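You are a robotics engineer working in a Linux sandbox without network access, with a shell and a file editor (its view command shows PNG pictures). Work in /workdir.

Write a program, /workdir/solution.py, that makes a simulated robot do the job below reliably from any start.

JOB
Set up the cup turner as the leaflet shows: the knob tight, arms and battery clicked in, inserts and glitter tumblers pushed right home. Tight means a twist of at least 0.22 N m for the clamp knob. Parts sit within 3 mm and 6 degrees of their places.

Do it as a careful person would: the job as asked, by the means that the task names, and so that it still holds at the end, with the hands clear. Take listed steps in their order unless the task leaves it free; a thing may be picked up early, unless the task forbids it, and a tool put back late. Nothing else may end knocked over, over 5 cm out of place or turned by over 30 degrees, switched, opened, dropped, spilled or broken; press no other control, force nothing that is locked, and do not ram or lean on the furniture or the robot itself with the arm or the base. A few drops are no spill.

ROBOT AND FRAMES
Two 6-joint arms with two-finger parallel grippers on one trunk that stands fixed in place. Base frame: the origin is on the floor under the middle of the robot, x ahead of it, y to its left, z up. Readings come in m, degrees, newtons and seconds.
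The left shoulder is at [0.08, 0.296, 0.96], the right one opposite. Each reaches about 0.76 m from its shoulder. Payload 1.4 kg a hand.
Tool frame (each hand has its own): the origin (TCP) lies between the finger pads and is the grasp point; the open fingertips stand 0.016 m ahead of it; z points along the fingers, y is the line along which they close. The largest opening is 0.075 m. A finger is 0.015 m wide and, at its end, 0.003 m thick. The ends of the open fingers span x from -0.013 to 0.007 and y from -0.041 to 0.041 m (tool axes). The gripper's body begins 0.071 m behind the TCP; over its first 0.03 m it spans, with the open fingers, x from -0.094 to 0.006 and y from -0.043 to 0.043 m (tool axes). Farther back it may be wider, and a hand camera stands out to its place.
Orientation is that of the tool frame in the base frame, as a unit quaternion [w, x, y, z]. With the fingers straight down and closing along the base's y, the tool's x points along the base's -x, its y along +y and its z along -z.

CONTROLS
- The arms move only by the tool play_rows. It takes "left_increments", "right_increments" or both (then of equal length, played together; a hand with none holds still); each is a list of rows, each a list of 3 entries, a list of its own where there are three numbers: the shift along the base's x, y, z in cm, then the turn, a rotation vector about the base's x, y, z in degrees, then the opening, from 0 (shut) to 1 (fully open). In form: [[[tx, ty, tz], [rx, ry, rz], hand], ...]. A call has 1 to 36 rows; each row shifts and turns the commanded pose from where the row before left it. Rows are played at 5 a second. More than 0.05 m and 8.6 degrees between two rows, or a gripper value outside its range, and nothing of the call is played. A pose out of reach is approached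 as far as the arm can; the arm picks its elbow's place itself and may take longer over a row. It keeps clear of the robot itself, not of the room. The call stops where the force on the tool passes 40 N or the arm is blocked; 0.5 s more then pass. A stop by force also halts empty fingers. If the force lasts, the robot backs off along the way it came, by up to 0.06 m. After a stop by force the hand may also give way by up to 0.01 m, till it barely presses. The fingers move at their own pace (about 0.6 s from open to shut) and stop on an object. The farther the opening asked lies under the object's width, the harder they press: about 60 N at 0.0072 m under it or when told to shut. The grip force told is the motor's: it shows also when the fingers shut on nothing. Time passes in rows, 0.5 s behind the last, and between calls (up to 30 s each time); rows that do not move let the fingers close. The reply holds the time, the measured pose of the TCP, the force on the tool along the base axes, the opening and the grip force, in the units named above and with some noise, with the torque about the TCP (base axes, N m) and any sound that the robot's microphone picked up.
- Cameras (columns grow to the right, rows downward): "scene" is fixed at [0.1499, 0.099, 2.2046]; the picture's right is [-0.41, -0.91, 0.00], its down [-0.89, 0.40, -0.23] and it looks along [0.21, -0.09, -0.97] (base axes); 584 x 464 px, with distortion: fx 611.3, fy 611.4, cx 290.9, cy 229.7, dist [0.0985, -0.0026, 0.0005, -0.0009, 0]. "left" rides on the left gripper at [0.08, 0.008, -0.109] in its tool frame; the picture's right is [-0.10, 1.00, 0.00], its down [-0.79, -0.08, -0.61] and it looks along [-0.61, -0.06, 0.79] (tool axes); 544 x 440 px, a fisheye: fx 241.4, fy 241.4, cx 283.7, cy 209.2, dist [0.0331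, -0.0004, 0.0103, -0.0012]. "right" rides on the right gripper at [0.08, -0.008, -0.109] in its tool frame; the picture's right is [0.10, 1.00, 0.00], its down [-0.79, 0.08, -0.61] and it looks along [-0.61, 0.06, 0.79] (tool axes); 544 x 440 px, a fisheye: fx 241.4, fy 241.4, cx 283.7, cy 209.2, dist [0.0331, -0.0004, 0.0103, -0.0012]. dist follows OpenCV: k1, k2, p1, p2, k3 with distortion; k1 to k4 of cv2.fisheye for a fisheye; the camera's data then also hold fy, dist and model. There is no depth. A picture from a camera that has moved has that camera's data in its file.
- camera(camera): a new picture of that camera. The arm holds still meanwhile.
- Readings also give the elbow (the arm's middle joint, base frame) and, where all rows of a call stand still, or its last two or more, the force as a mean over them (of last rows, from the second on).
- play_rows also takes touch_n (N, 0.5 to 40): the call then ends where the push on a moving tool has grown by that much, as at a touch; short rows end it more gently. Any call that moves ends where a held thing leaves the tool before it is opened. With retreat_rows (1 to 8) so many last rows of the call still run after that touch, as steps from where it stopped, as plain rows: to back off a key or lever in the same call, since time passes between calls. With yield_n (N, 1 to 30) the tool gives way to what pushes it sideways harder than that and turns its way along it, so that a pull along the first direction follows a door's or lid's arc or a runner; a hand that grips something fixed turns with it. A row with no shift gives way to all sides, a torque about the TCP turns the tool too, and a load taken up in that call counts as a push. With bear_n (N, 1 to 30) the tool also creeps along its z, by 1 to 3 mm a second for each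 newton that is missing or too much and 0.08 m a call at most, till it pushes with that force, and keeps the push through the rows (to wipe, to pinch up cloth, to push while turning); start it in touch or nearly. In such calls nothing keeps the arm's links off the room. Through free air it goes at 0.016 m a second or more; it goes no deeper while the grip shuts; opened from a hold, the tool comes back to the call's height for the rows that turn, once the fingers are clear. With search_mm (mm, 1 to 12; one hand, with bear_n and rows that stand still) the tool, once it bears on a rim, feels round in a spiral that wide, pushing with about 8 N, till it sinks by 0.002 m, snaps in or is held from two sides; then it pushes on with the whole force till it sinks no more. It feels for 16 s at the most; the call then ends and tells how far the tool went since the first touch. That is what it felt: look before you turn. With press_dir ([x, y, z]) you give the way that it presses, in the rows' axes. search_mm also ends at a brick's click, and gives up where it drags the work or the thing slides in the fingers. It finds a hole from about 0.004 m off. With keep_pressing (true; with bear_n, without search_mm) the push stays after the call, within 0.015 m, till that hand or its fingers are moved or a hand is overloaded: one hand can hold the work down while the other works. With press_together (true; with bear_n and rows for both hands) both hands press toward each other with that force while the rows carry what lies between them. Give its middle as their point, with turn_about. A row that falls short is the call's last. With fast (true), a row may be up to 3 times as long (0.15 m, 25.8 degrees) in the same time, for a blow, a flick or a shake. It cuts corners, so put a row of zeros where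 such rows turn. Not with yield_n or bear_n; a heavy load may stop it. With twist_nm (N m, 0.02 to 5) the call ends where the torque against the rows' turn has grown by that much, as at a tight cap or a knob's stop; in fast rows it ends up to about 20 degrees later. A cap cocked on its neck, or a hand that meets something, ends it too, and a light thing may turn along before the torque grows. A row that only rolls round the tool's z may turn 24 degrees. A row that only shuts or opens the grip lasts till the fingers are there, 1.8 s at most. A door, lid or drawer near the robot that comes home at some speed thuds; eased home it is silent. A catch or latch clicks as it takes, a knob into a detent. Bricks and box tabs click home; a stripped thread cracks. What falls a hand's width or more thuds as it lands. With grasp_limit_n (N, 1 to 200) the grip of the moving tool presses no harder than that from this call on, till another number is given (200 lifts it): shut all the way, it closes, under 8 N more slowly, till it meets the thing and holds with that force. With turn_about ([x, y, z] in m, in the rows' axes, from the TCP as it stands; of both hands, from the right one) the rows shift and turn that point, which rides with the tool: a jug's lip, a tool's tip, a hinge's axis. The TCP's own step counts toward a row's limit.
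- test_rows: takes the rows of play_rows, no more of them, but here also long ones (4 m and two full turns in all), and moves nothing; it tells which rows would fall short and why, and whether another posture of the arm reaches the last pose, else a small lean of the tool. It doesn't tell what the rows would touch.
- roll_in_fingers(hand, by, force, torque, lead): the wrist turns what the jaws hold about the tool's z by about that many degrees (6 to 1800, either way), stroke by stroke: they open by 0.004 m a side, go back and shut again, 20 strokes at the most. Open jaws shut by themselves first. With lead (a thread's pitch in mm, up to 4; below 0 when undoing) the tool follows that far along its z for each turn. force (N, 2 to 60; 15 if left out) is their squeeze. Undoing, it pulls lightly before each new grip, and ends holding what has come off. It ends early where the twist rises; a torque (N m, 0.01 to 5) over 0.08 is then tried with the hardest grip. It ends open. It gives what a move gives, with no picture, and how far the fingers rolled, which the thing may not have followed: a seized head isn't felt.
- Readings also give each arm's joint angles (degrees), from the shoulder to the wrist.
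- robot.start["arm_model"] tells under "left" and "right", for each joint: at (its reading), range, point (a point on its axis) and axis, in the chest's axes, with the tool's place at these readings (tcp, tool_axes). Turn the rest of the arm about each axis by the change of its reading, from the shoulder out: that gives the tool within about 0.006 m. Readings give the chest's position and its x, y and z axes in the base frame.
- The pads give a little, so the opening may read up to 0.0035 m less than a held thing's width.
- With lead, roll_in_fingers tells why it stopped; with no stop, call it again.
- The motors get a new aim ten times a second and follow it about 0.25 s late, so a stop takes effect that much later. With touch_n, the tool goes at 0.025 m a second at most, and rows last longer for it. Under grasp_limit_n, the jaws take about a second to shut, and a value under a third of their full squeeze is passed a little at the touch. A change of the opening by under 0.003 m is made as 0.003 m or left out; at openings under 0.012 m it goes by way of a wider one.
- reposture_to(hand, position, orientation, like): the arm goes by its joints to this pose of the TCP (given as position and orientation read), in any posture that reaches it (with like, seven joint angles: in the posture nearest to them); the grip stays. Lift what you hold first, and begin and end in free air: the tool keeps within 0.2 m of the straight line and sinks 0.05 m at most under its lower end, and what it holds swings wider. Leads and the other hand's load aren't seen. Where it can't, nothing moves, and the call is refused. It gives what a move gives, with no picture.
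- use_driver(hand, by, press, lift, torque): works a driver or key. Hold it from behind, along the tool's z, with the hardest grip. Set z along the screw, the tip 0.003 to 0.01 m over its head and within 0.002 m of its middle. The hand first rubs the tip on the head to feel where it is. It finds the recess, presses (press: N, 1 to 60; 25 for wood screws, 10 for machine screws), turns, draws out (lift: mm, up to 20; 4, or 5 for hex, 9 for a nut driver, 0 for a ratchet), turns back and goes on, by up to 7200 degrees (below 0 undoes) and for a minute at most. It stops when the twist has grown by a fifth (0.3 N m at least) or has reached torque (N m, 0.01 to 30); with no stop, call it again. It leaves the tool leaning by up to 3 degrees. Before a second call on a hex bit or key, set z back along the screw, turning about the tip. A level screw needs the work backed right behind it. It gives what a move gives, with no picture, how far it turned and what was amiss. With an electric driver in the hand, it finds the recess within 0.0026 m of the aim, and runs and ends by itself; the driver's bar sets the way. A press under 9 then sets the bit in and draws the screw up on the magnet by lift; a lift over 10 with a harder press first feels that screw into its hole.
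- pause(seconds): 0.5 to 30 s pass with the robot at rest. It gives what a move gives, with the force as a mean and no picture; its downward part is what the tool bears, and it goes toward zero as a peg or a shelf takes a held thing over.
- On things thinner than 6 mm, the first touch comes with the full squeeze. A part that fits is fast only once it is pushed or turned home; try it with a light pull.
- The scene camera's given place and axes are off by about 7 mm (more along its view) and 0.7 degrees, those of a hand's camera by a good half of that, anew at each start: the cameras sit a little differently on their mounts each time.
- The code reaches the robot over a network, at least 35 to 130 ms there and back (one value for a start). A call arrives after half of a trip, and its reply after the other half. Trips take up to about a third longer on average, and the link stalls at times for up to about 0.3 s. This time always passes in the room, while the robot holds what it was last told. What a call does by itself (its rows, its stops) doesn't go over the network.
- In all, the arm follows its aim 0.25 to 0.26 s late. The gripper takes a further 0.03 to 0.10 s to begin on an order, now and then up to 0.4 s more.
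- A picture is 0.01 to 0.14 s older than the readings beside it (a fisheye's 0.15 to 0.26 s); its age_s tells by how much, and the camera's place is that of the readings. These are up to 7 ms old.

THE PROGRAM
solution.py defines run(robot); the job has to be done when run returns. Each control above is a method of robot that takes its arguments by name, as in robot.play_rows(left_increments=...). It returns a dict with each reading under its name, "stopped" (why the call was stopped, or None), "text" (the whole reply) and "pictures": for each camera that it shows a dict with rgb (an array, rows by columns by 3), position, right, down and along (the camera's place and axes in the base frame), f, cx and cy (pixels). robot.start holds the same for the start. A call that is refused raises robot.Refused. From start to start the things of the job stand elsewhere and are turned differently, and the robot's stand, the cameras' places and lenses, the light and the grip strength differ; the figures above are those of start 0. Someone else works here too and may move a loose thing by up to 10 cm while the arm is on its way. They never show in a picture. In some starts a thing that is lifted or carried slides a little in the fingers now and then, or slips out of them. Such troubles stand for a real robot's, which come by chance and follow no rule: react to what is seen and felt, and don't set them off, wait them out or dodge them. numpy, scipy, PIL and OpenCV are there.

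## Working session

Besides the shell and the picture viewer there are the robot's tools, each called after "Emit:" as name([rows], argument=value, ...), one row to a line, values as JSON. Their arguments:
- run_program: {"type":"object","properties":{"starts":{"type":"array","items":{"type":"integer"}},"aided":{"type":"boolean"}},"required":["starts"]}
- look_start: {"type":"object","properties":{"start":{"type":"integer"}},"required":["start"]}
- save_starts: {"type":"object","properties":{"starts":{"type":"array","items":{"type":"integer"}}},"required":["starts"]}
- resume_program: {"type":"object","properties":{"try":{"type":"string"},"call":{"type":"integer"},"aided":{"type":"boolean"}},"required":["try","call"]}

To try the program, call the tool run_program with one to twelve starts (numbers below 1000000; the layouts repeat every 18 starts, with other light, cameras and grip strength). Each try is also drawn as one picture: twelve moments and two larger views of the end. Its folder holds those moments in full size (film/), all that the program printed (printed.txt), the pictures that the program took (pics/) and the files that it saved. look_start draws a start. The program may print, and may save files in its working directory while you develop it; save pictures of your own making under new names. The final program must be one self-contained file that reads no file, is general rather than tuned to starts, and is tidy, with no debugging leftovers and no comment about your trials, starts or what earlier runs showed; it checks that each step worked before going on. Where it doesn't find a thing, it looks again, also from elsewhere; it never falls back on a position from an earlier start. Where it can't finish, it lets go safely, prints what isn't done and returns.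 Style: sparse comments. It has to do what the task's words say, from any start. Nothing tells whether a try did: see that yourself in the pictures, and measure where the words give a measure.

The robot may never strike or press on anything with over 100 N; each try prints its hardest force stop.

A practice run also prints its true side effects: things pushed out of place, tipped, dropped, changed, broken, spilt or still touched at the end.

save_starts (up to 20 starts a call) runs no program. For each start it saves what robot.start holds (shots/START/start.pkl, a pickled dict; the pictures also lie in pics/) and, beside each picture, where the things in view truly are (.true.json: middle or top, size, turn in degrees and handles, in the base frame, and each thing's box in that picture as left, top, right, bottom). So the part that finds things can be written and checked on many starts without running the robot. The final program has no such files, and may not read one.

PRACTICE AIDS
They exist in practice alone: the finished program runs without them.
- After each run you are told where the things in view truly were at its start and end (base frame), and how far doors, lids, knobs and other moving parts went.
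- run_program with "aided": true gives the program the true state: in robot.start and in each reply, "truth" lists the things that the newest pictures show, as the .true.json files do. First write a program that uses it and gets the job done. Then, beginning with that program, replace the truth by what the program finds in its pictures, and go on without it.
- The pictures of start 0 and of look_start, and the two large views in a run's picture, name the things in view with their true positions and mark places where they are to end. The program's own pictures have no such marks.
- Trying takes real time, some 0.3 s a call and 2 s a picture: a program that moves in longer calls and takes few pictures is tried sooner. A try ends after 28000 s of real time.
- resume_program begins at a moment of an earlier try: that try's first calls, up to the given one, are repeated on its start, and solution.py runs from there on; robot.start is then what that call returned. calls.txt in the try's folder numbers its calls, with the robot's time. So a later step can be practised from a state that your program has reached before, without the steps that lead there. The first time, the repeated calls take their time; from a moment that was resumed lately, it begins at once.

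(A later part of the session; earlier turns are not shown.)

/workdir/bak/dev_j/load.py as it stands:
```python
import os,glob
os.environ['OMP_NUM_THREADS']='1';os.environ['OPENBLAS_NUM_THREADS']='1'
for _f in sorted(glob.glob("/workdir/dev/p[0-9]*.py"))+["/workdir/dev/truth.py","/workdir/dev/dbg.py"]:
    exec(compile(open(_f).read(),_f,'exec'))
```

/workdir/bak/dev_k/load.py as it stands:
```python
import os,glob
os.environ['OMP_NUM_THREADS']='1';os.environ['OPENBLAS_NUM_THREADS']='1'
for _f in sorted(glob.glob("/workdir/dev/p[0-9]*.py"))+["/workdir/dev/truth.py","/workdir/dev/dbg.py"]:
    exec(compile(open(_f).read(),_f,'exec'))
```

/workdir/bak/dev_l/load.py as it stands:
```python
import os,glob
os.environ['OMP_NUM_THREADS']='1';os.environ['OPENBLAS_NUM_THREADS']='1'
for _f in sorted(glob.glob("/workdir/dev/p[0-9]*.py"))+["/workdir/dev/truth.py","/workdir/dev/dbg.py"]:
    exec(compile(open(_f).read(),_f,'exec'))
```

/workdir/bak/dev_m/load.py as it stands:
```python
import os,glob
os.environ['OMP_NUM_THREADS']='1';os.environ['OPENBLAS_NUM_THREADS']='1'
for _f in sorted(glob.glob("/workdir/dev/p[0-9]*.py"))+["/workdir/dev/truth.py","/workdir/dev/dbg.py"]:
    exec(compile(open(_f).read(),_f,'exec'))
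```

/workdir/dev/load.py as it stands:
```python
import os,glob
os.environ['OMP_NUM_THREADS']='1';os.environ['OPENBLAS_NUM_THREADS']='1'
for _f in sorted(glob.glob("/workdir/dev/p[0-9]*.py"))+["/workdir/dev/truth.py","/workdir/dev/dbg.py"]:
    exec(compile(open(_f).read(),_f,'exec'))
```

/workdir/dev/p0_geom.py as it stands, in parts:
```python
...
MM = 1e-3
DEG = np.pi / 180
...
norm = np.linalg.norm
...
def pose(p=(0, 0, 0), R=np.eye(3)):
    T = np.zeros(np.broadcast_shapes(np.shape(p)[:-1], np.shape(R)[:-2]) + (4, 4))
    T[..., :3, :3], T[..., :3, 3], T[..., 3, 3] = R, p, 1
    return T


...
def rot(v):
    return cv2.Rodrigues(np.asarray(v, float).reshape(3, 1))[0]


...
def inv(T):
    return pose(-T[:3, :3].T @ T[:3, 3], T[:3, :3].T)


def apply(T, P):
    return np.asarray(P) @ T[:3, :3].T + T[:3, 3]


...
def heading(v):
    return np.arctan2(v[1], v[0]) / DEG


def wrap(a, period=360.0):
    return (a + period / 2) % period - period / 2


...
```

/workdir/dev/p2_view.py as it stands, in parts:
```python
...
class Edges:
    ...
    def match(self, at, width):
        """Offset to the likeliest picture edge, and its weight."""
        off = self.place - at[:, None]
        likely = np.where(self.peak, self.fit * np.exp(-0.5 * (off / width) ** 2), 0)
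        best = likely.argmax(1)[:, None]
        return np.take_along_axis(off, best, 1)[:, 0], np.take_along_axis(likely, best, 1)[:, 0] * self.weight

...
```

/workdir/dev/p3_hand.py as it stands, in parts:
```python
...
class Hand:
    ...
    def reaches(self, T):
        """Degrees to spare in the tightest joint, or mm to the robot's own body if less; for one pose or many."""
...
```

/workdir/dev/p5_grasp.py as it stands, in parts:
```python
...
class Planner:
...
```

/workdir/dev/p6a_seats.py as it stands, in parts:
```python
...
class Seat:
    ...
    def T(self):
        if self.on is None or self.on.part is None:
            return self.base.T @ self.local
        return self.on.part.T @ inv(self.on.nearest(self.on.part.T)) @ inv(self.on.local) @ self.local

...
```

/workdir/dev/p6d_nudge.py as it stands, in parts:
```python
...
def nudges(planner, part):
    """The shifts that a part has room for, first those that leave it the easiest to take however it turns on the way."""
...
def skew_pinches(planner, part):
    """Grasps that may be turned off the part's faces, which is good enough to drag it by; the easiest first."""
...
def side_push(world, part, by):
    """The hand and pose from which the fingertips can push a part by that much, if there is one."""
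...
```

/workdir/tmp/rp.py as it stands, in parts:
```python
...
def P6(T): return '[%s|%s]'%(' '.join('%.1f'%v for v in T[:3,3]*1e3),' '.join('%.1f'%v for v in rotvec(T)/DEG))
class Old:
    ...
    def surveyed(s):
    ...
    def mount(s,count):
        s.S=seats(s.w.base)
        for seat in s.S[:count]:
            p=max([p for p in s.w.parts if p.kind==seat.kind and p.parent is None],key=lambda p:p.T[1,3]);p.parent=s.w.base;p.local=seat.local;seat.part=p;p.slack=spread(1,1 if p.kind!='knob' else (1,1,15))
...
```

```bash
cd /workdir; nproc; for r in runs/0{29,3?,40}_start*; do k=${r##*start}; if [ $((k%18)) = 6 ] && [ -f $r/log.txt ]; then echo $r; grep -E "PLAN bar|relocate bar|GRIP bar|sought bar|HOME clamp bar" $r/log.txt | head -7 | cut -c1-150; fi; done; cat dev/p6b_push.py
```

```text
2
runs/031_start222
runs/033_start240
PLAN bar 6.5 [('left', 't19/y86', '[0.0 -3.4 15.4|-116.4 -116.4 -20.5]', np.float64(0.008), 0)]
   sought bar q0.68 moved [-2.4 0.4 0.5|-1.1 1.0 -1.8] err [-8.7  0.6 -1.5] y95.0 t17
  relocate bar 1 stayed 1.41 found 1.32 [0.9 -0.3 0.6|1.6 -7.0 -0.2]
   sought bar q0.67 moved [-0.2 -0.3 0.5|0.1 -0.1 0.0] err [-9.1  0.5 -1.3] y95.0 t17
GRIP bar 27.2 of 27.4 [0.3 -0.8 0.5|-0.0 -0.2 0.0]
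   sought bar q0.79 moved [-0.4 -0.1 0.4|-0.7 0.4 -0.4] true(base) [62.8 19.4 99. ] err [0.  0.6 0.4] t0
HOME clamp bar

# ---------------------------------------------------------------- pushing and turning

TIPS = 0.008
TIP_SKIN = np.vstack([finger_skin(TIPS), BODY_SKIN])
TIP_CORNERS = np.array(list(itertools.product((6.3, -5.7), (6.8, -6.8), [16]))) * MM
SHANK_SKIN = TIP_SKIN[TIP_SKIN[:, 2] < 0.008]
FLEX = 0.2  # the give that the motors' readings don't show, against the give that they do


def touching(point, way, yaw, tilt, roll):
    """The tool's pose when its fingertips, going along way, meet the point with their foremost edge."""
    T = leaning(point, yaw, tilt) @ turn(EZ, roll)
    corners = TIP_CORNERS @ T[:3, :3].T
    behind = (corners @ way).max() - corners @ way
    return moved(T, -np.average(corners + np.outer(behind, way), 0, np.exp(-behind / (3 * MM))))


class Push:
    """A straight push from where the hand is. The command is bent so that the force doesn't tilt the soft wrist.
    A brace is the other hand's push that holds the work meanwhile."""

    def __init__(self, hand, way, point, brace=None):
        self.hand, self.way, self.point, self.brace = hand, way, point, brace
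        self.rest, self.origin = hand.aim, hand.T[:3, 3]
        self.give = (hand.strained(hand.aim, way, point) - hand.aim)[:3, 3] @ way
        self.depth, self.force, self.going = 0.0, 0.0, 1.0

    def aim(self, also=0):
        at = self.way * self.depth
        return self.hand.strained(moved(self.rest, at), self.way * self.force + also, self.point + at)

    def play(self, detour=(), speed=0.004):
        """Carry out the push; what the tool falls short of its depth goes into the force."""
        beside = self.brace and (self.brace.hand, self.brace.aim(-0.4 * self.force * self.way))
        aims = [moved(self.aim(), by) for by in detour] or self.hand.rows_along([self.aim()], speed)
        self.hand.play(aims, beside=beside)
        short = self.depth - (self.hand.T[:3, 3] - self.origin) @ self.way
        self.depth, self.force = self.depth - short, self.force + short / self.give

    def advance(self, step):
        """Go a step further, or push the harder if the last step gained nothing."""
        before = self.depth
        self.depth += self.going * step
        self.force += (1 - self.going) * step / self.give
        self.play()
        self.going = float(np.clip((self.depth - before) / step, 0, 1))
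        LOG("    push %.1f/%.1f/%.0f" % (self.depth / MM, self.force, self.hand.load))

    def until(self, force, depth, newtons=1.5, load=34):
        """Advance, by steps of about so many newtons, up to a force, a depth, a load read by the motors or a click."""
        while self.force < force and self.depth < depth and self.hand.load < load and not self.hand.link.clicked:
            self.advance(np.clip(newtons * self.give, 0.0015, 0.006))

    def circle(self, radius):
        """Run round a circle while pressing, to find a hole or to free a jam."""
        across = radius * unit(np.cross(self.way, EY))
        self.play([rot(self.way * a * DEG) @ across for a in range(0, 361, 40)] + [np.zeros(3)])
        self.going = 1.0
        LOG("    circle %.1f/%.1f" % (self.depth / MM, self.force))

    @property
    def gained(self):
        return self.depth - FLEX * self.give * max(self.force, 0)

    def ease(self, back=0.0):
        self.depth, self.force = self.gained - back, 0.0
        self.play(speed=0.008)


def best_poses(hand, options, stroke, obstacles):
    """Of the fingertip poses and their costs, those that the hand can have with these shifts, the best first."""
    poses, cost = map(np.array, zip(*options))
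    shifted = [poses + pose(by) - np.eye(4) for by in stroke]
    room = np.min([hand.reaches(T) for T in shifted], 0)
    cost = np.where(room > 8, cost + 10 / np.maximum(room, 1), np.inf)
    for T in hand.shunned:
        cost += 2 * (norm(poses[:, :3, 3] - T[:3, 3], axis=1) < 0.012) * ((poses[:, :3, :3] * T[:3, :3]).sum((1, 2)) > 2.85)
    order = np.argsort(cost)[:min(400, np.isfinite(cost).sum())]
    if len(order):
        order = order[np.min([clearance(swept(T[order], SHANK_SKIN), obstacles) for T in shifted], 0) > 3 * MM]
    return poses[order], cost[order]


def plan_press(world, seat, tail, run):
    """Poses for one hand to push on a part's tail and for the other to hold the clamp bar down, near that line."""
    way, station = seat.direction, seat.local[1, 3] / MM
    obstacles = world.fixtures + world.lying()
    beside = [part for part in obstacles if not (part.parent is world.base and part.kind in AXLE
                                                 and abs(part.local[1, 3] / MM - station) < 20)]
    holds = [(touching(apply(world.base.T, np.array((BLOCK_X + 4, POST_Y + y, BAR_TOP)) * MM), -EZ, yaw, tilt, roll),
              abs(POST_Y + y - station) / 40 + tilt / 40)
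             for y in (-64, -48, -32, 32, 48, 64) for yaw in range(-90, 91, 15) for tilt in (0, 15, 30, 45) for roll in (-30, 0, 30)]
    pushes = [(touching(tail, way, heading(way) + yaw, tilt, roll), (yaw / 45) ** 2 + abs(tilt - 50) / 20 + abs(roll) / 60)
              for yaw in range(-60, 61, 15) for tilt in (38, 45, 52, 60) for roll in (-30, 0, 30)]
    pushes = [(T, cost) for T, cost in pushes if clearance(swept([T], SHANK_SKIN), [seat.part])[0] > 0.5 * MM]
    stroke, best = (-0.016 * way, (run + 0.004) * way), (np.inf,)
    for pusher in world.hands:
        helper = world.other(pusher)
        held, hold_cost = best_poses(helper, holds, (0 * EZ, 0.025 * EZ), obstacles)
        for T, push_cost in list(zip(*best_poses(pusher, pushes, stroke, beside)))[:10 * bool(len(held))]:
            ends = [moved(T, by) for by in stroke]
            bulk = [part for end in ends for part in gripper_parts(end, TIPS) + [new_part("wrist", end)]]
            room = np.minimum(clearance(swept(held, TIP_SKIN), bulk, 0.05), apart(helper.balls(held), pusher.balls(ends[1])))
            cost = push_cost + np.where(room > 0.022, hold_cost - 20 * room, np.inf)
            if cost.min() < best[0]:
                best = cost.min(), pusher, T, held[cost.argmin()]
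    if np.isinf(best[0]):
        raise Trouble("there is no way to push the %s home" % seat.name)
    return best[1:]


def plan_top_press(world, part, top):
    """The hand and its pose to press down on a part with the fingertips."""
    options = [(touching(top, -EZ, yaw, tilt, 0), tilt / 20) for yaw in range(-90, 91, 15) for tilt in (0, 10, 20, 30, 40)]
    found = [(cost, k, T) for k, hand in enumerate(world.hands)
             for T, cost in zip(*best_poses(hand, options, (-0.004 * EZ, 0.03 * EZ), world.fixtures + world.lying([part])))]
    if not found:
        raise Trouble("there is no way to press on the " + part.kind)
    _, k, T = min(found, key=lambda option: option[0])
    return world.hands[k], T


def stroke(axis, grasp, first, last, sink=0.0):
    """The tool's poses as it turns the grasp about the axis, sinking on the way."""
    shares = np.linspace(0, 1, int(abs(last - first) / 6) + 2)
    return np.array([axis @ shift(z=-sink * s) @ turn(EZ, first + s * (last - first)) @ grasp for s in shares])


def plan_turning(world, axis):
    """A hand, a grasp across the knob's flats and the angle through which it can be turned clockwise."""
    options = []
    for hand, yaw, tilt, span in itertools.product(world.hands, range(30, 360, 60), range(-40, 41, 10), (120, 60)):
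        grasp = leaning((0, 0, 0), yaw, tilt) @ shift(z=-PAD_AHEAD)
        tools = stroke(axis, grasp, 0, -span)
        if np.abs(np.diff(hand.linkage.inverse(tools), axis=0)).max() < 20 * DEG:
            options.append((awkwardness(hand, tools, 0.03).max() + abs(tilt) / 30 + 2 * (span == 60), len(options), hand, grasp, span))
    for cost, _, hand, grasp, span in sorted(options):
        points = swept(stroke(axis, grasp, 0, -span), np.vstack([finger_skin(0.045), BODY_SKIN]))
        if np.isfinite(cost) and clearance(points, world.fixtures + [p for p in world.lying() if p.kind != "knob"]).min() > 3 * MM:
            return hand, grasp, span
    raise Trouble("there is no way to turn the knob")
```

```bash
cd /workdir/tmp; cat > n2.py <<'E'
exec(open('rp.py').read().split("if __name__")[0])
def describe(T):
    z=T[:3,2];return 't%d/y%d'%(np.degrees(np.arccos(-z[2])),heading(-T[:3,0]))
def LOG(*a):print('    ',*[str(x)[:200] for x in a],flush=True)
def world_at(k):
    o=Old(41,k);o.views=o.surveyed();w=o.w;pl=Planner(w)
    for l in open(o.d+'/log.txt'):
        if l.startswith('DRAGGED'):
            a,b=l[8:].strip().strip('[]').split('|');w.base.T=w.board.T@pose(np.array(a.split(),float)*MM,rot(np.array(b.split(),float)*DEG))
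    o.mount(2);return o,w,pl,[p for p in w.parts if p.kind=='bar'][0]
if __name__=='__main__':
    o,w,pl,p=world_at(int(sys.argv[1]));print(P6(w.board.T),P6(p.T),P6(inv(w.board.T)@p.T))
    for q in w.parts:print(q.kind,P6(inv(w.board.T)@q.T))
E
(time python3 n2.py 276 > o276.txt 2>&1 &) ; time python3 n2.py 283 > o283.txt 2>&1; sleep 5; head -3 o276.txt; grep bar o276.txt | tail -1; head -3 o283.txt
```

```text
     SURVEY base 1.38 rest 0.96 rest 0.85 red 1.38 blue 1.33 insert 1.47 insert 1.39 pan 1.41 pan 1.30 motor 1.38 motor 1.34 battery 1.43 bar 1.56 arm 1.43 arm 1.38 knob 1.03
[458.3 137.3 748.0|0.0 0.0 -1.6] [283.8 247.6 750.5|-1.0 -21.6 5.4] [-177.4 105.5 2.5|-0.7 -21.6 7.0]
base [-27.2 -80.1 -0.6|-0.0 0.2 -1.3]
bar [-177.4 105.5 2.5|-0.7 -21.6 7.0]
     SURVEY base 1.24 rest 0.84 rest 0.74 red 1.33 blue 1.30 insert 1.44 insert 1.35 pan 1.43 pan 1.17 motor 1.45 motor 1.35 battery 1.47 bar 1.52 arm 1.55 arm 1.33 knob 1.03
[366.5 22.8 748.0|0.0 0.0 -1.0] [200.5 115.7 752.6|-0.1 -4.2 -8.1] [-167.5 90.0 4.6|-0.1 -4.2 -7.1]
base [51.2 -1.2 0.1|0.0 -0.1 0.6]
real	1m8.544s
user	1m7.167s
sys	0m0.550s

real	1m21.149s
user	1m19.033s
sys	0m0.658s
```

```bash
cd /workdir; python3 - <<'E'
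import glob,re
n=0
for f in sorted(glob.glob('runs/039_*/log.txt')+glob.glob('runs/04*/log.txt')+glob.glob('runs/033_*/log.txt')):
    L=open(f).read().split('\n')
    for i,l in enumerate(L):
        m=re.match(r'  relocate (\w+) (\d+) stayed ([-\d.]+) found ([-\d.]+) (.*)',l)
        if m:
            n+=1
            s,fd=float(m[3]),float(m[4])
            if s>0.85 and fd>s+0.12:
                v=list(map(float,re.findall(r'[-\d.]+',m[5])))
                import numpy as np
                if np.linalg.norm(v[:3])>3 or np.linalg.norm(v[3:])>8:
                    prev=L[i-1][10:130] if 'sought' in L[i-1] else ''
                    print(f[5:17],m[1],m[2],s,fd,m[5],'|',re.sub(r'moved \[.*?\]','',prev))
print(n)
E
```

```text
033_start243 base 1 1.33 1.52 [-8.8 -0.0 -0.6|-0.0 -0.3 0.1] | base q0.35  err [ 3.7 -0.   0.9] y-94.0 t0
033_start250 knob 1 1.0 1.16 [-1.7 3.0 3.9|24.3 -15.2 24.1] | knob q0.24  true(base) [ -92.6 -146.4   10. ] err [ 5.4 -0.8  1.6] t0
033_start250 knob 1 1.07 1.23 [-0.3 -5.8 1.1|-59.9 55.1 2.8] | knob q0.18  true(base) [ -93.6 -146.4   10. ] err [1.1 0.3 1.8] t0
033_start250 knob 1 1.07 1.28 [-2.4 3.2 1.6|54.5 26.4 7.9] | knob q0.21  true(base) [ -93.6 -146.4   10. ] err [ 5.1 -3.7  2.9] t0
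039_start256 arm 1 1.05 1.25 [0.1 -0.2 -0.3|-13.1 3.4 -1.0] | arm q0.28  true(base) [  3. 158.  12.] err [ 0.4  0.9 -0.7] t90
039_start264 bar 1 0.95 1.48 [-0.5 15.5 1.0|-0.0 -0.7 0.0] | bar q0.40  true(base) [-113.9   -6.     5. ] err [  0.9 -16.   -1.2] t0
039_start264 bar 1 1.07 1.43 [-1.1 -13.4 -0.1|0.7 6.4 1.0] | bar q0.35  true(base) [-112.7   17.1    5. ] err [ 0.6 14.1 -0.4] t0
039_start264 bar 1 1.08 1.45 [-0.3 21.0 0.6|0.2 -0.7 0.1] | bar q0.42  true(base) [-111.    -0.9    5. ] err [  1.1 -21.2  -0.8] t0
039_start264 bar 1 1.03 1.36 [-0.4 -15.0 0.9|-0.2 -0.8 -0.1] | bar q0.41  true(base) [-109.9   24.2    5. ] err [ 0.6 14.8 -0.8] t0
039_start268 bar 1 1.04 1.31 [0.6 -0.5 -0.2|0.1 10.7 -0.1] | bar q0.36  true(base) [-145.   45.    5.] err [ 0.   0.9 -0.6] t0
039_start268 pan 1 0.98 1.23 [-1.6 1.4 -10.2|-19.9 -1.0 1.5] | pan q0.25  true(base) [ -39. -140.   18.] err [ 0.3 -6.   6.5] t21
040_start272 base 1 1.51 1.81 [-9.1 0.0 -0.5|-0.1 0.1 0.2] | base q0.37  err [ 2.3 -4.5  1.3] y-72.0 t0
040_start274 base 1 1.46 1.72 [-9.2 -0.0 -0.6|-0.2 0.1 0.0] | base q0.38  err [2.  0.7 1.2] y-75.0 t0
040_start277 base 1 1.46 1.73 [-9.1 0.0 -0.6|-0.1 -0.0 -0.1] | base q0.31  err [-3.3  1.6  1. ] y-74.0 t0
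041_start276 bar 1 1.24 1.45 [-0.0 -1.1 4.6|1.9 -35.5 -0.6] | bar q0.63  err [-9.6  1.  -1.4] y95.0 t17
1047
```

```bash
cd /workdir/tmp; cat > n3.py <<'E'
exec(open('n2.py').read().split("if __name__")[0])
o,w,pl,p=world_at(283)
t0=time.time();ps=skew_pinches(pl,p);print(len(ps),time.time()-t0)
for h,g,wd in ps[:40]:
    T=p.T@g;pad=apply(g,(0,0,.01));print(h.side,describe(T),'pad',(pad*1e3).round(),'skew %.0f'%wrap(heading(g[:3,1]),180),'reach %.0f'%h.reaches(T))
t0=time.time();N=nudges(pl,p);print(time.time()-t0,np.round(np.array(N[:12])*1e3))
for by in N[:12]:
    r=side_push(w,p,by);print(by*1e3,r and (r[0].side,describe(r[1])))
E
python3 n3.py 2>&1 | cut -c1-150; cd ..; grep -E "^(PLAN|NUDGE|PUT|TROUBLE|TIME|SITS|CORNER|STRAYED)" runs/041_start270/log.txt | cut -c1-130 | tail -48
```

```text
Traceback (most recent call last):
  File "/workdir/tmp/n3.py", line 1, in <module>
    exec(open('n2.py').read().split("if __name__")[0])
    ~~~~^^^^^^^^^^^^^^^^^^^^^^^^^^^^^^^^^^^^^^^^^^^^^^
  File "<string>", line 1
    exec(open('rp.py').read().split("
                                    ^
SyntaxError: unterminated string literal (detected at line 1)
SITS right drip pan 0.44 offsets 3.5 1.9 2.2 True False
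TIME right drip pan 843.8
PLAN arm 5.4 [('left', 't29/y2', '[34.0 0.0 8.7|0.0 150.0 0.0]', 0.008)]
SITS left arm 0.65 offsets 5.9 0.7 0.9 True False
SITS left arm 0.63 offsets 1.1 0.7 0.2 True True
TIME left arm 951.2
PLAN arm 5.5 [('right', 't29/y2', '[34.0 0.0 8.7|0.0 150.0 0.0]', 0.008)]
SITS right arm 0.62 offsets 3.7 0.1 0.7 True False
SITS right arm 0.70 offsets 3.1 0.8 0.3 True True
SITS right arm 0.71 offsets 3.2 1.0 0.4 True False
SITS right arm 0.71 offsets 3.8 0.7 0.2 True False
SITS right arm 0.72 offsets 4.2 0.7 0.3 True False
SITS right arm 0.71 offsets 3.6 0.3 0.2 True True
SITS right arm 0.73 offsets 3.7 0.5 0.2 True True
SITS right arm 0.71 offsets 3.2 0.4 0.2 True True
SITS right arm 0.62 offsets 2.2 0.9 0.6 True True
TIME right arm 1471.3
PLAN insert 5.3 [('left', 't20/y2', '[-9.4 0.0 9.4|0.0 160.0 0.0]', 0.008)]
SITS left insert 0.51 offsets -0.2 0.4 0.4 True False
TIME left insert 1534.2
PLAN insert 5.4 [('right', 't20/y2', '[-9.4 0.0 9.4|0.0 160.0 0.0]', 0.008)]
SITS right insert 0.41 offsets -0.1 0.3 0.1 True False
TIME right insert 1598.7
PLAN red 5.6 [('right', 't32/y-6', '[-20.0 0.0 8.7|0.0 150.0 0.0]', 0.008)]
SITS left tumbler 0.51 offsets 2.5 0.3 0.1 True False
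SITS left tumbler 0.40 offsets -0.8 0.4 0.1 True True
TIME left tumbler 1725.3
PLAN blue 5.3 [('left', 't19/y2', '[-18.4 0.0 9.4|0.0 160.0 0.0]', 0.008)]
SITS right tumbler 0.53 offsets 3.1 0.5 0.2 True False
SITS right tumbler 0.42 offsets 0.2 0.4 0.2 True True
TIME right tumbler 1857.2
NUDGE battery right t40/y-4 62.0 [-43.3 -25.    2. ]
PLAN battery 12.8 [('right', 't29/y105', '[0.0 -12.7 2.0|-46.7 46.7 80.9]', 0.008), ('right', 't50/y92', '[0.0 -11.7 13.4|-97.5 97
PUT battery [-125.0 -360.0 15.0|-89.6 -10.2 10.2] t30/y105
PLAN battery 12.2 [('right', 't19/y105', '[0.0 -13.4 10.4|-83.7 83.7 58.6]', 0.008), ('right', 't50/y92', '[0.0 -11.7 13.4|-97.5 9
PUT battery [-125.0 -360.0 15.0|-89.6 -10.2 10.2] t20/y105
PLAN battery 12.2 [('right', 't19/y105', '[0.0 -13.4 10.4|-83.7 83.7 58.6]', 0.008), ('right', 't50/y92', '[0.0 -11.7 13.4|-97.5 9
PUT battery [-125.0 -360.0 15.0|-89.6 -10.2 10.2] t20/y104
PLAN battery 6.4 [('right', 't50/y92', '[0.0 -11.7 13.4|-97.5 97.5 45.5]', 0.008)]
CORNER [-1  1  0] 60
SITS battery 0.76 offsets 0.6 0.6 0.4 True True
TIME battery 2079.3
SITS left tumbler 0.48 offsets 0.8 0.3 0.4 True True
TIME left tumbler 2083.8
SITS right tumbler 0.38 offsets 0.7 0.1 0.5 True True
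TIME right tumbler 2087.4
SITS battery 0.70 offsets 0.5 1.2 2.4 True True
TIME battery 2091.6
```

```bash
cd /workdir; sed -i 's/^exec(open(.n2.py.).read().split("if __name__")\[0\])/exec(open("n2.py").read().rsplit("if __name__",1)[0])/' tmp/n3.py; (cd tmp; python3 n3.py 2>&1 | cut -c1-150); awk '/^SITS left arm 0.63/{f=1} /^TIME right arm/{f=0} f' runs/041_start270/log.txt | grep -E "^PRESS|SITS|heard|sought arm|SLID" | cut -c1-210 | head -40;  awk '/^NUDGE battery/{f=1} f' runs/041_start270/log.txt | grep -E "^PLAN|^PUT|sought battery|relocate batt" | cut -c1-230 | head -30
```

```text
2 0.24881625175476074
left t20/y44 pad [-0. 25.  4.] skew -36 reach 6
left t20/y44 pad [-0. 25.  6.] skew -36 reach 6
1.5466187000274658 [[ 15.   0.   0.]
 [ 13.   7.   0.]
 [ 13.  -8.   0.]
 [  8. -13.   0.]
 [ 15. -26.   0.]
 [  8.  13.   0.]
 [ 15.  26.   0.]
 [ -0. -15.   0.]
 [ -0. -30.   0.]
 [ -0. -50.   0.]
 [ -0. -80.   0.]]
[15.  0.  0.] []
[12.99  7.5   0.  ] []
[12.99 -7.5   0.  ] []
[  7.5  -12.99   0.  ] []
[ 15.   -25.98   0.  ] []
[ 7.5  12.99  0.  ] []
[15.   25.98  0.  ] []
[ -0. -15.   0.] ('left', 't29/y-49')
[ -0. -30.   0.] ('left', 't29/y-49')
[ -0. -50.   0.] ('left', 't29/y-49')
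[ -0. -80.   0.] ('left', 't29/y-49')
SITS left arm 0.63 offsets 1.1 0.7 0.2 True True
   sought arm q0.51 moved [0.6 1.6 -0.1|0.3 -0.1 -0.1] true(base) [   4.9 -176.3   12. ] err [ 0.4 -0.9  0.1] t90
   sought arm q0.37 moved [0.2 0.2 0.0|-0.0 -0.1 -0.0] true(base) [   4.9 -176.3   12. ] err [ 0.8 -0.4 -0.2] t90
SLID right arm travel 19.7 offsets 1.4 0.9 1.0 True
   sought arm q0.62 moved [-2.4 -0.0 0.1|-0.1 -0.5 0.3] true(base) [-17.  -28.4  70. ] err [-1.9 -0.1  2.8] t93
SITS right arm 0.62 offsets 3.7 0.1 0.7 True False
PRESS right t52/y60 t14/y-75 [66.1 -27.2 121.7|103.4 128.8 -3.5]
  #625 t1053 play r 3  [356.5  71.1 815. ] F [-17.   -0.6   2.5] M [-0.01, 0.01, -0.01] w7.8 g0  {'heard': 'snap'}
   sought arm q0.70 moved [-3.4 0.3 -0.2|-0.0 -0.1 -0.1] true(base) [-15.  -27.5  72. ] err [-3.4 -1.3  0.4] t90
SITS right arm 0.70 offsets 3.1 0.8 0.3 True True
PRESS right t52/y61 t14/y-75 [66.0 -27.2 121.7|103.3 128.9 -3.4]
   sought arm q0.71 moved [0.5 -0.5 -0.6|-0.0 -0.2 0.3] true(base) [-15.  -28.5  72. ] err [-3.2 -0.5  0.3] t90
SITS right arm 0.71 offsets 3.2 1.0 0.4 True False
PRESS right t52/y60 t14/y-75 [66.0 -27.2 121.7|103.3 128.8 -3.3]
   sought arm q0.71 moved [-1.4 -0.3 -0.4|0.0 -0.2 0.1] true(base) [-15.  -28.5  72. ] err [-3.8 -0.6  0.4] t90
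SITS right arm 0.71 offsets 3.8 0.7 0.2 True False
PRESS right t52/y61 t14/y-75 [66.0 -27.2 121.7|103.4 128.8 -3.3]
   sought arm q0.72 moved [-0.4 0.1 -0.1|-0.0 -0.1 0.0] true(base) [-15.  -28.5  72. ] err [-4.  -0.5  0.5] t90
SITS right arm 0.72 offsets 4.2 0.7 0.3 True False
PRESS right t52/y61 t14/y-75 [66.0 -27.2 121.7|103.4 128.8 -3.3]
   sought arm q0.71 moved [-2.9 0.1 -0.5|0.0 -0.0 -0.1] true(base) [-15.  -28.5  72. ] err [-3.4 -0.4  0.3] t90
SITS right arm 0.71 offsets 3.6 0.3 0.2 True True
PRESS right t52/y61 t14/y-75 [66.0 -27.2 121.7|103.4 128.8 -3.3]
   sought arm q0.73 moved [-3.4 0.1 -0.6|0.0 -0.2 0.1] true(base) [-15.  -28.5  72. ] err [-3.4 -0.3  0.3] t90
SITS right arm 0.73 offsets 3.7 0.5 0.2 True True
PRESS right t52/y61 t14/y-75 [66.0 -27.2 121.7|103.3 128.8 -3.3]
   sought arm q0.71 moved [-3.5 0.2 -0.3|0.0 0.0 0.1] true(base) [-15.  -28.5  72. ] err [-2.8 -0.2  0.2] t90
SITS right arm 0.71 offsets 3.2 0.4 0.2 True True
PRESS right t52/y17 t14/y-75 [66.0 -27.2 121.7|103.3 128.8 -3.3]
   sought arm q0.62 moved [-1.5 0.5 0.2|-0.0 -0.0 0.1] true(base) [-15.  -27.5  72. ] err [-1.8 -1.1  0.5] t90
SITS right arm 0.62 offsets 2.2 0.9 0.6 True True
   sought battery q0.62 moved [-1.3 -0.5 0.3|-0.5 -3.7 1.1] err [ 7.7  2.9 -1. ] y-29.0 t90
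  relocate battery 1 stayed 0.96 found 0.84 [0.5 -1.0 -2.3|-0.2 -1.1 -0.6]
   sought battery q0.70 moved [-1.9 0.7 -3.0|0.5 -6.2 -0.9] err [ 8.8  1.4 -1.6] y-19.0 t90
  relocate battery 1 stayed 1.60 found 1.38 [0.1 -0.2 -0.4|0.1 -0.1 -0.5]
PLAN battery 12.8 [('right', 't29/y105', '[0.0 -12.7 2.0|-46.7 46.7 80.9]', 0.008), ('right', 't50/y92', '[0.0 -11.7 13.4|-97.5 97.5 45.5]', 0.008)]
   sought battery q0.66 moved [0.2 0.2 -0.4|-0.6 -0.1 -0.2] err [ 8.6  1.2 -2. ] y-19.0 t90
  relocate battery 1 stayed 1.54 found 1.31 [0.1 -1.1 -1.6|-1.1 0.0 -0.4]
   sought battery q0.62 moved [-0.0 -0.4 0.6|0.4 -0.1 0.1] err [ 9.3  1.1 -1.7] y-19.0 t90
PUT battery [-125.0 -360.0 15.0|-89.6 -10.2 10.2] t30/y105
   sought battery q0.59 moved [-1.7 0.2 -1.1|0.2 0.7 -0.1] err [ 6.4  0.  -0.2] y150.0 t90
  relocate battery 1 stayed 1.56 found 1.51 [0.0 -0.2 -0.3|-0.1 -0.0 0.0]
PLAN battery 12.2 [('right', 't19/y105', '[0.0 -13.4 10.4|-83.7 83.7 58.6]', 0.008), ('right', 't50/y92', '[0.0 -11.7 13.4|-97.5 97.5 45.5]', 0.008)]
   sought battery q0.40 moved [0.2 -0.2 -0.6|0.4 -0.5 -0.0] err [ 6.6 -0.4 -0.1] y150.0 t90
  relocate battery 1 stayed 1.36 found 1.34 [-0.0 -0.2 -0.1|-0.6 -0.3 0.1]
   sought battery q0.33 moved [-0.0 -0.2 -0.2|0.5 -0.2 0.0] err [ 6.5 -0.4  0.4] y150.0 t90
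PUT battery [-125.0 -360.0 15.0|-89.6 -10.2 10.2] t20/y105
   sought battery q0.43 moved [0.1 -0.2 -1.3|0.5 -0.4 0.0] err [ 6.2 -0.8  0.2] y148.0 t90
  relocate battery 1 stayed 1.37 found 1.33 [-0.0 0.1 -0.0|-0.4 0.1 -0.0]
PLAN battery 12.2 [('right', 't19/y105', '[0.0 -13.4 10.4|-83.7 83.7 58.6]', 0.008), ('right', 't50/y92', '[0.0 -11.7 13.4|-97.5 97.5 45.5]', 0.008)]
   sought battery q0.48 moved [0.0 -0.1 0.2|0.6 -0.0 0.0] err [ 6.1 -0.4  0.6] y148.0 t90
  relocate battery 1 stayed 1.40 found 1.38 [0.0 0.5 -0.3|-2.1 0.2 -0.1]
   sought battery q0.39 moved [-0.1 -0.2 -0.4|0.5 0.0 -0.1] err [ 6.  -0.6  0.9] y148.0 t90
PUT battery [-125.0 -360.0 15.0|-89.6 -10.2 10.2] t20/y104
   sought battery q0.43 moved [0.0 -0.2 -2.1|0.3 -0.7 -0.0] err [ 6.3 -0.5  0.3] y149.0 t90
  relocate battery 1 stayed 1.36 found 1.33 [0.0 0.2 0.0|-0.2 -0.3 0.2]
PLAN battery 6.4 [('right', 't50/y92', '[0.0 -11.7 13.4|-97.5 97.5 45.5]', 0.008)]
   sought battery q0.40 moved [-0.1 0.2 0.8|0.7 -0.5 0.1] err [5.9 0.6 0.5] y149.0 t90
  relocate battery 1 stayed 1.34 found 1.40 [-0.0 0.3 -0.7|-2.2 0.3 0.2]
   sought battery q0.36 moved [0.2 0.2 0.2|0.7 0.1 0.1] err [ 6.   1.2 -0.3] y149.0 t90
   sought battery q0.76 moved [-0.0 0.9 -0.3|-0.2 -0.4 0.2] true(base) [ 62.9 -90.2  39. ] err [-0.4 -1.8 -0. ] t4
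```

```bash
cd /workdir; cp -r dev bak/dev_n; cat dev/p6a_seats.py dev/p6c_base.py; cat dev/build.sh; cat tmp/ed.py
```

```text
# ---------------------------------------------------------------- where the parts belong

SHAFT_Z, BAR_TOP = POCKET_FLOOR + 40, POCKET_FLOOR + 72
ARM_X = -15.2
INSERT_X = ARM_X - 2.6 - 26
TUMBLER_X = INSERT_X - 26 - 4 + 50
AXLE = ("arm", "insert", "red", "blue")


class Seat:
    """A part's place on the base and the way it goes in. It slides in over the length engaged (mm), the last
    of which (catch) it has to be screwed or snapped; on is the seat that it hangs on. It may be let go when it is
    no more than enough short of home."""

    def __init__(self, base, name, kind, at, way, engaged, catch=0.0, on=None):
        self.base, self.name, self.kind, self.local, self.way, self.on = base, name, kind, shift(*at), way, on
        self.engaged, self.catch = engaged * MM, catch * MM
        self.enough = 7 * MM if kind == "pan" else max(self.catch + 4 * MM, self.engaged - 0.015)
        self.part, self.fast, self.presses, self.tries, self.done = None, False, 0, [], False

    @property
    def T(self):
        if self.on is None or self.on.part is None:
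            return self.base.T @ self.local
        return self.on.part.T @ inv(self.on.nearest(self.on.part.T)) @ inv(self.on.local) @ self.local

    @property
    def direction(self):
        return self.T[:3, :3] @ self.way

    def nearest(self, T):
        """Of the turns with which the part fits here, the one nearest to the pose T."""
        same = np.array(ALIKE.get(self.kind, [np.eye(4)]) if self.kind != "knob" else turns(EZ, 2))
        return same[(same[:, :3, :3] * (inv(self.T) @ T)[:3, :3]).sum((1, 2)).argmax()]

    def offsets(self):
        """How far the part is short of home and beside its way (m), and how far it is turned (degrees)."""
        off = inv(self.T) @ self.part.T @ inv(self.nearest(self.part.T))
        along = off[:3, 3] @ self.way
        return -along, norm(off[:3, 3] - along * self.way), norm(rotvec(off)) / DEG

    def places(self):
        T, way = self.T, self.direction
        narrowest = 0.02 * (self.kind == "arm")  # held by its round neck, an arm rolls out of line with the square shaft
        return [Place(T @ same, way, self.engaged + 0.012, True, narrowest=narrowest) for same in SYMMETRIES[self.kind]]


def seats(base):
    """The leaflet's steps 2 to 9, in order."""
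    def pair(name, kinds, x, z, *entry, on=(None, None)):
        return [Seat(base, side + name, kind, (x, y, z), *entry, on=under)
                for side, kind, y, under in zip(("left ", "right "), kinds, STATIONS, on)]

    motors = pair("motor", ["motor"] * 2, BLOCK_X, POCKET_FLOOR + 31, -EZ, 14)
    bar = Seat(base, "clamp bar", "bar", (BLOCK_X, POST_Y, BAR_TOP - 5), -EZ, 8)
    knob = Seat(base, "clamp knob", "knob", (BLOCK_X, POST_Y, BAR_TOP + 10.5), -EZ, 14, 5.5)
    pans = pair("drip pan", ["pan"] * 2, PAN_X, PLATE_TOP + 8.5, -EZ, 2)
    arms = pair("arm", ["arm"] * 2, ARM_X, SHAFT_Z, EX, 17, 2.3, on=motors)
    inserts = pair("insert", ["insert"] * 2, INSERT_X, SHAFT_Z, EX, 50, on=arms)
    tumblers = pair("tumbler", ["red", "blue"], TUMBLER_X, SHAFT_Z, EX, 96, on=inserts)
    battery = Seat(base, "battery", "battery", (*DOCK, PLATE_TOP + 21), -EZ, 12, 2.5)
    return motors + [bar, knob] + pans + arms + inserts + tumblers + [battery]


# ---------------------------------------------------------------- where to work on the base

def unhandiness(world, centres):
    """How hard the work would be with the base's middle at each of these points, square to the board."""
    knob = centres + world.board.T[:3, :3] @ (BLOCK_X * MM, POST_Y * MM, 0)
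    near, far = np.sort([norm((knob - hand.linkage.points[0])[:, :2], axis=1) for hand in world.hands], 0)
    overhang = -0.075 - apply(inv(world.board.T), centres)[:, 0]
    excess = np.array([(near - 0.48) / 0.02, (far - 0.58) / 0.04, (0.42 - centres[:, 0]) / 0.03, overhang / 0.025])
    return (np.maximum(excess, 0) ** 2).sum(0)


def plan_base(world, leeway):
    """A way (shift, then turn) to a place for the base that is handier by the leeway, and the parts that lie in it."""
    start, board = world.base.T, world.board.T
    yaw = wrap(heading(board[:3, 0]) - heading(start[:3, 0]))
    others = [part for part in world.lying(world.group(world.base))]
    outlines = [apply(part.T, SKINS[part.kind][::2]) for part in others]
    owner = np.repeat(np.arange(len(others)), [len(points) for points in outlines])
    outlines = np.vstack(outlines + [np.zeros((0, 3))])[:, :2]
    fixed = np.array([part.kind in ("rest", "red", "blue", "insert") for part in others], bool)

    def gaps(path):
        local = np.abs((outlines - path[:, None, :2, 3]) @ path[:, :2, :2])
        least = np.ones(len(others))
        np.minimum.at(least, owner, (local - (0.095, 0.118)).max(-1).min(0))
        return least

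    needed = np.minimum(gaps(start[None]) - 2 * MM, np.where(fixed, 9, 15) * MM)
    centres = apply(board, np.array([(x, y, 0) for x in range(-110, 71, 10) for y in range(-80, 81, 10)]) * MM)
    costs = unhandiness(world, centres) + 5 * norm(centres - start[:3, 3], axis=1)
    best = (unhandiness(world, start[None, :3, 3])[0] - leeway + (yaw / 5) ** 2, [], [])
    for k in np.argsort(costs):
        for angle in [yaw] + [yaw - 360 * np.sign(yaw)] * int(abs(yaw) > 150):
            if costs[k] < best[0]:
                there = pose(centres[k], start[:3, :3])
                path = line(start, there, 0.008) + [there @ turn(EZ, a) for a in np.linspace(0, angle, int(abs(angle) / 4) + 2)[1:]]
                blocking = gaps(np.array(path)) < needed
                cost = costs[k] + 3 * blocking.sum() + 100 * (blocking & fixed).sum()
                if cost < best[0]:
                    best = cost, path, list(itertools.compress(others, blocking))
    return best[1:]


def plan_drag(planner, path):
    """The grasp on the post, or on the clamp bar that covers it, that takes the base furthest along the path, and
    that part of the path; None if there is no such grasp."""
    world, turner = planner.world, planner.world.group(planner.world.base)
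    handle = next((part for part in turner if part.kind == "bar"), world.base)
    grasps = planner.grasps[handle.kind]
    path, options = np.array([world.base.T] + path), []
    for hand, k in itertools.product(world.hands, np.nonzero(grasps.T[:, 2, 2] < -0.7)[0]):
        tools = path @ inv(path[0]) @ handle.T @ grasps.T[k]
        costs = awkwardness(hand, tools, 0.03) + grasps.cost[k]
        jumps = np.abs(np.diff(hand.linkage.inverse(tools), axis=0, prepend=np.nan)).max(1) > 20 * DEG
        length = np.argmax(np.r_[(costs > 4 + grasps.cost[k]) | jumps, True])
        if length > 1 and np.isfinite(awkwardness(hand, tools[:1])[0]):
            options.append((costs[:length].max() + costs[0] - 0.5 * length, len(options), hand, k, tools[:length]))
    for _, _, hand, k, tools in sorted(options):
        room = planner.finger_room(hand, handle, Place(handle.T), grasps.T[k], grasps.width[k])
        if room and clearance(swept(tools, hand.skin()), world.fixtures + world.lying(turner)).min() > 0.012:
            return Move(hand, inv(path[0]) @ tools[0], grasps.width[k], None, room), list(path[1:len(tools)])
    return None
#!/bin/bash
# dev build with logging
cd /workdir; cat dev/p[0-7]*.py dev/lab.py "$@" > solution.py; python3 -m pyflakes solution.py 2>/dev/null | grep -v "imported but\|redefinition" ; python3 -m py_compile solution.py
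import sys
def sub(f,a,b,n=1):
    f='/workdir/dev/'+f;s=open(f).read();assert s.count(a)>=1,(f,a);assert n==0 or s.count(a)==n,(f,a,s.count(a));open(f,'w').write(s.replace(a,b))
```

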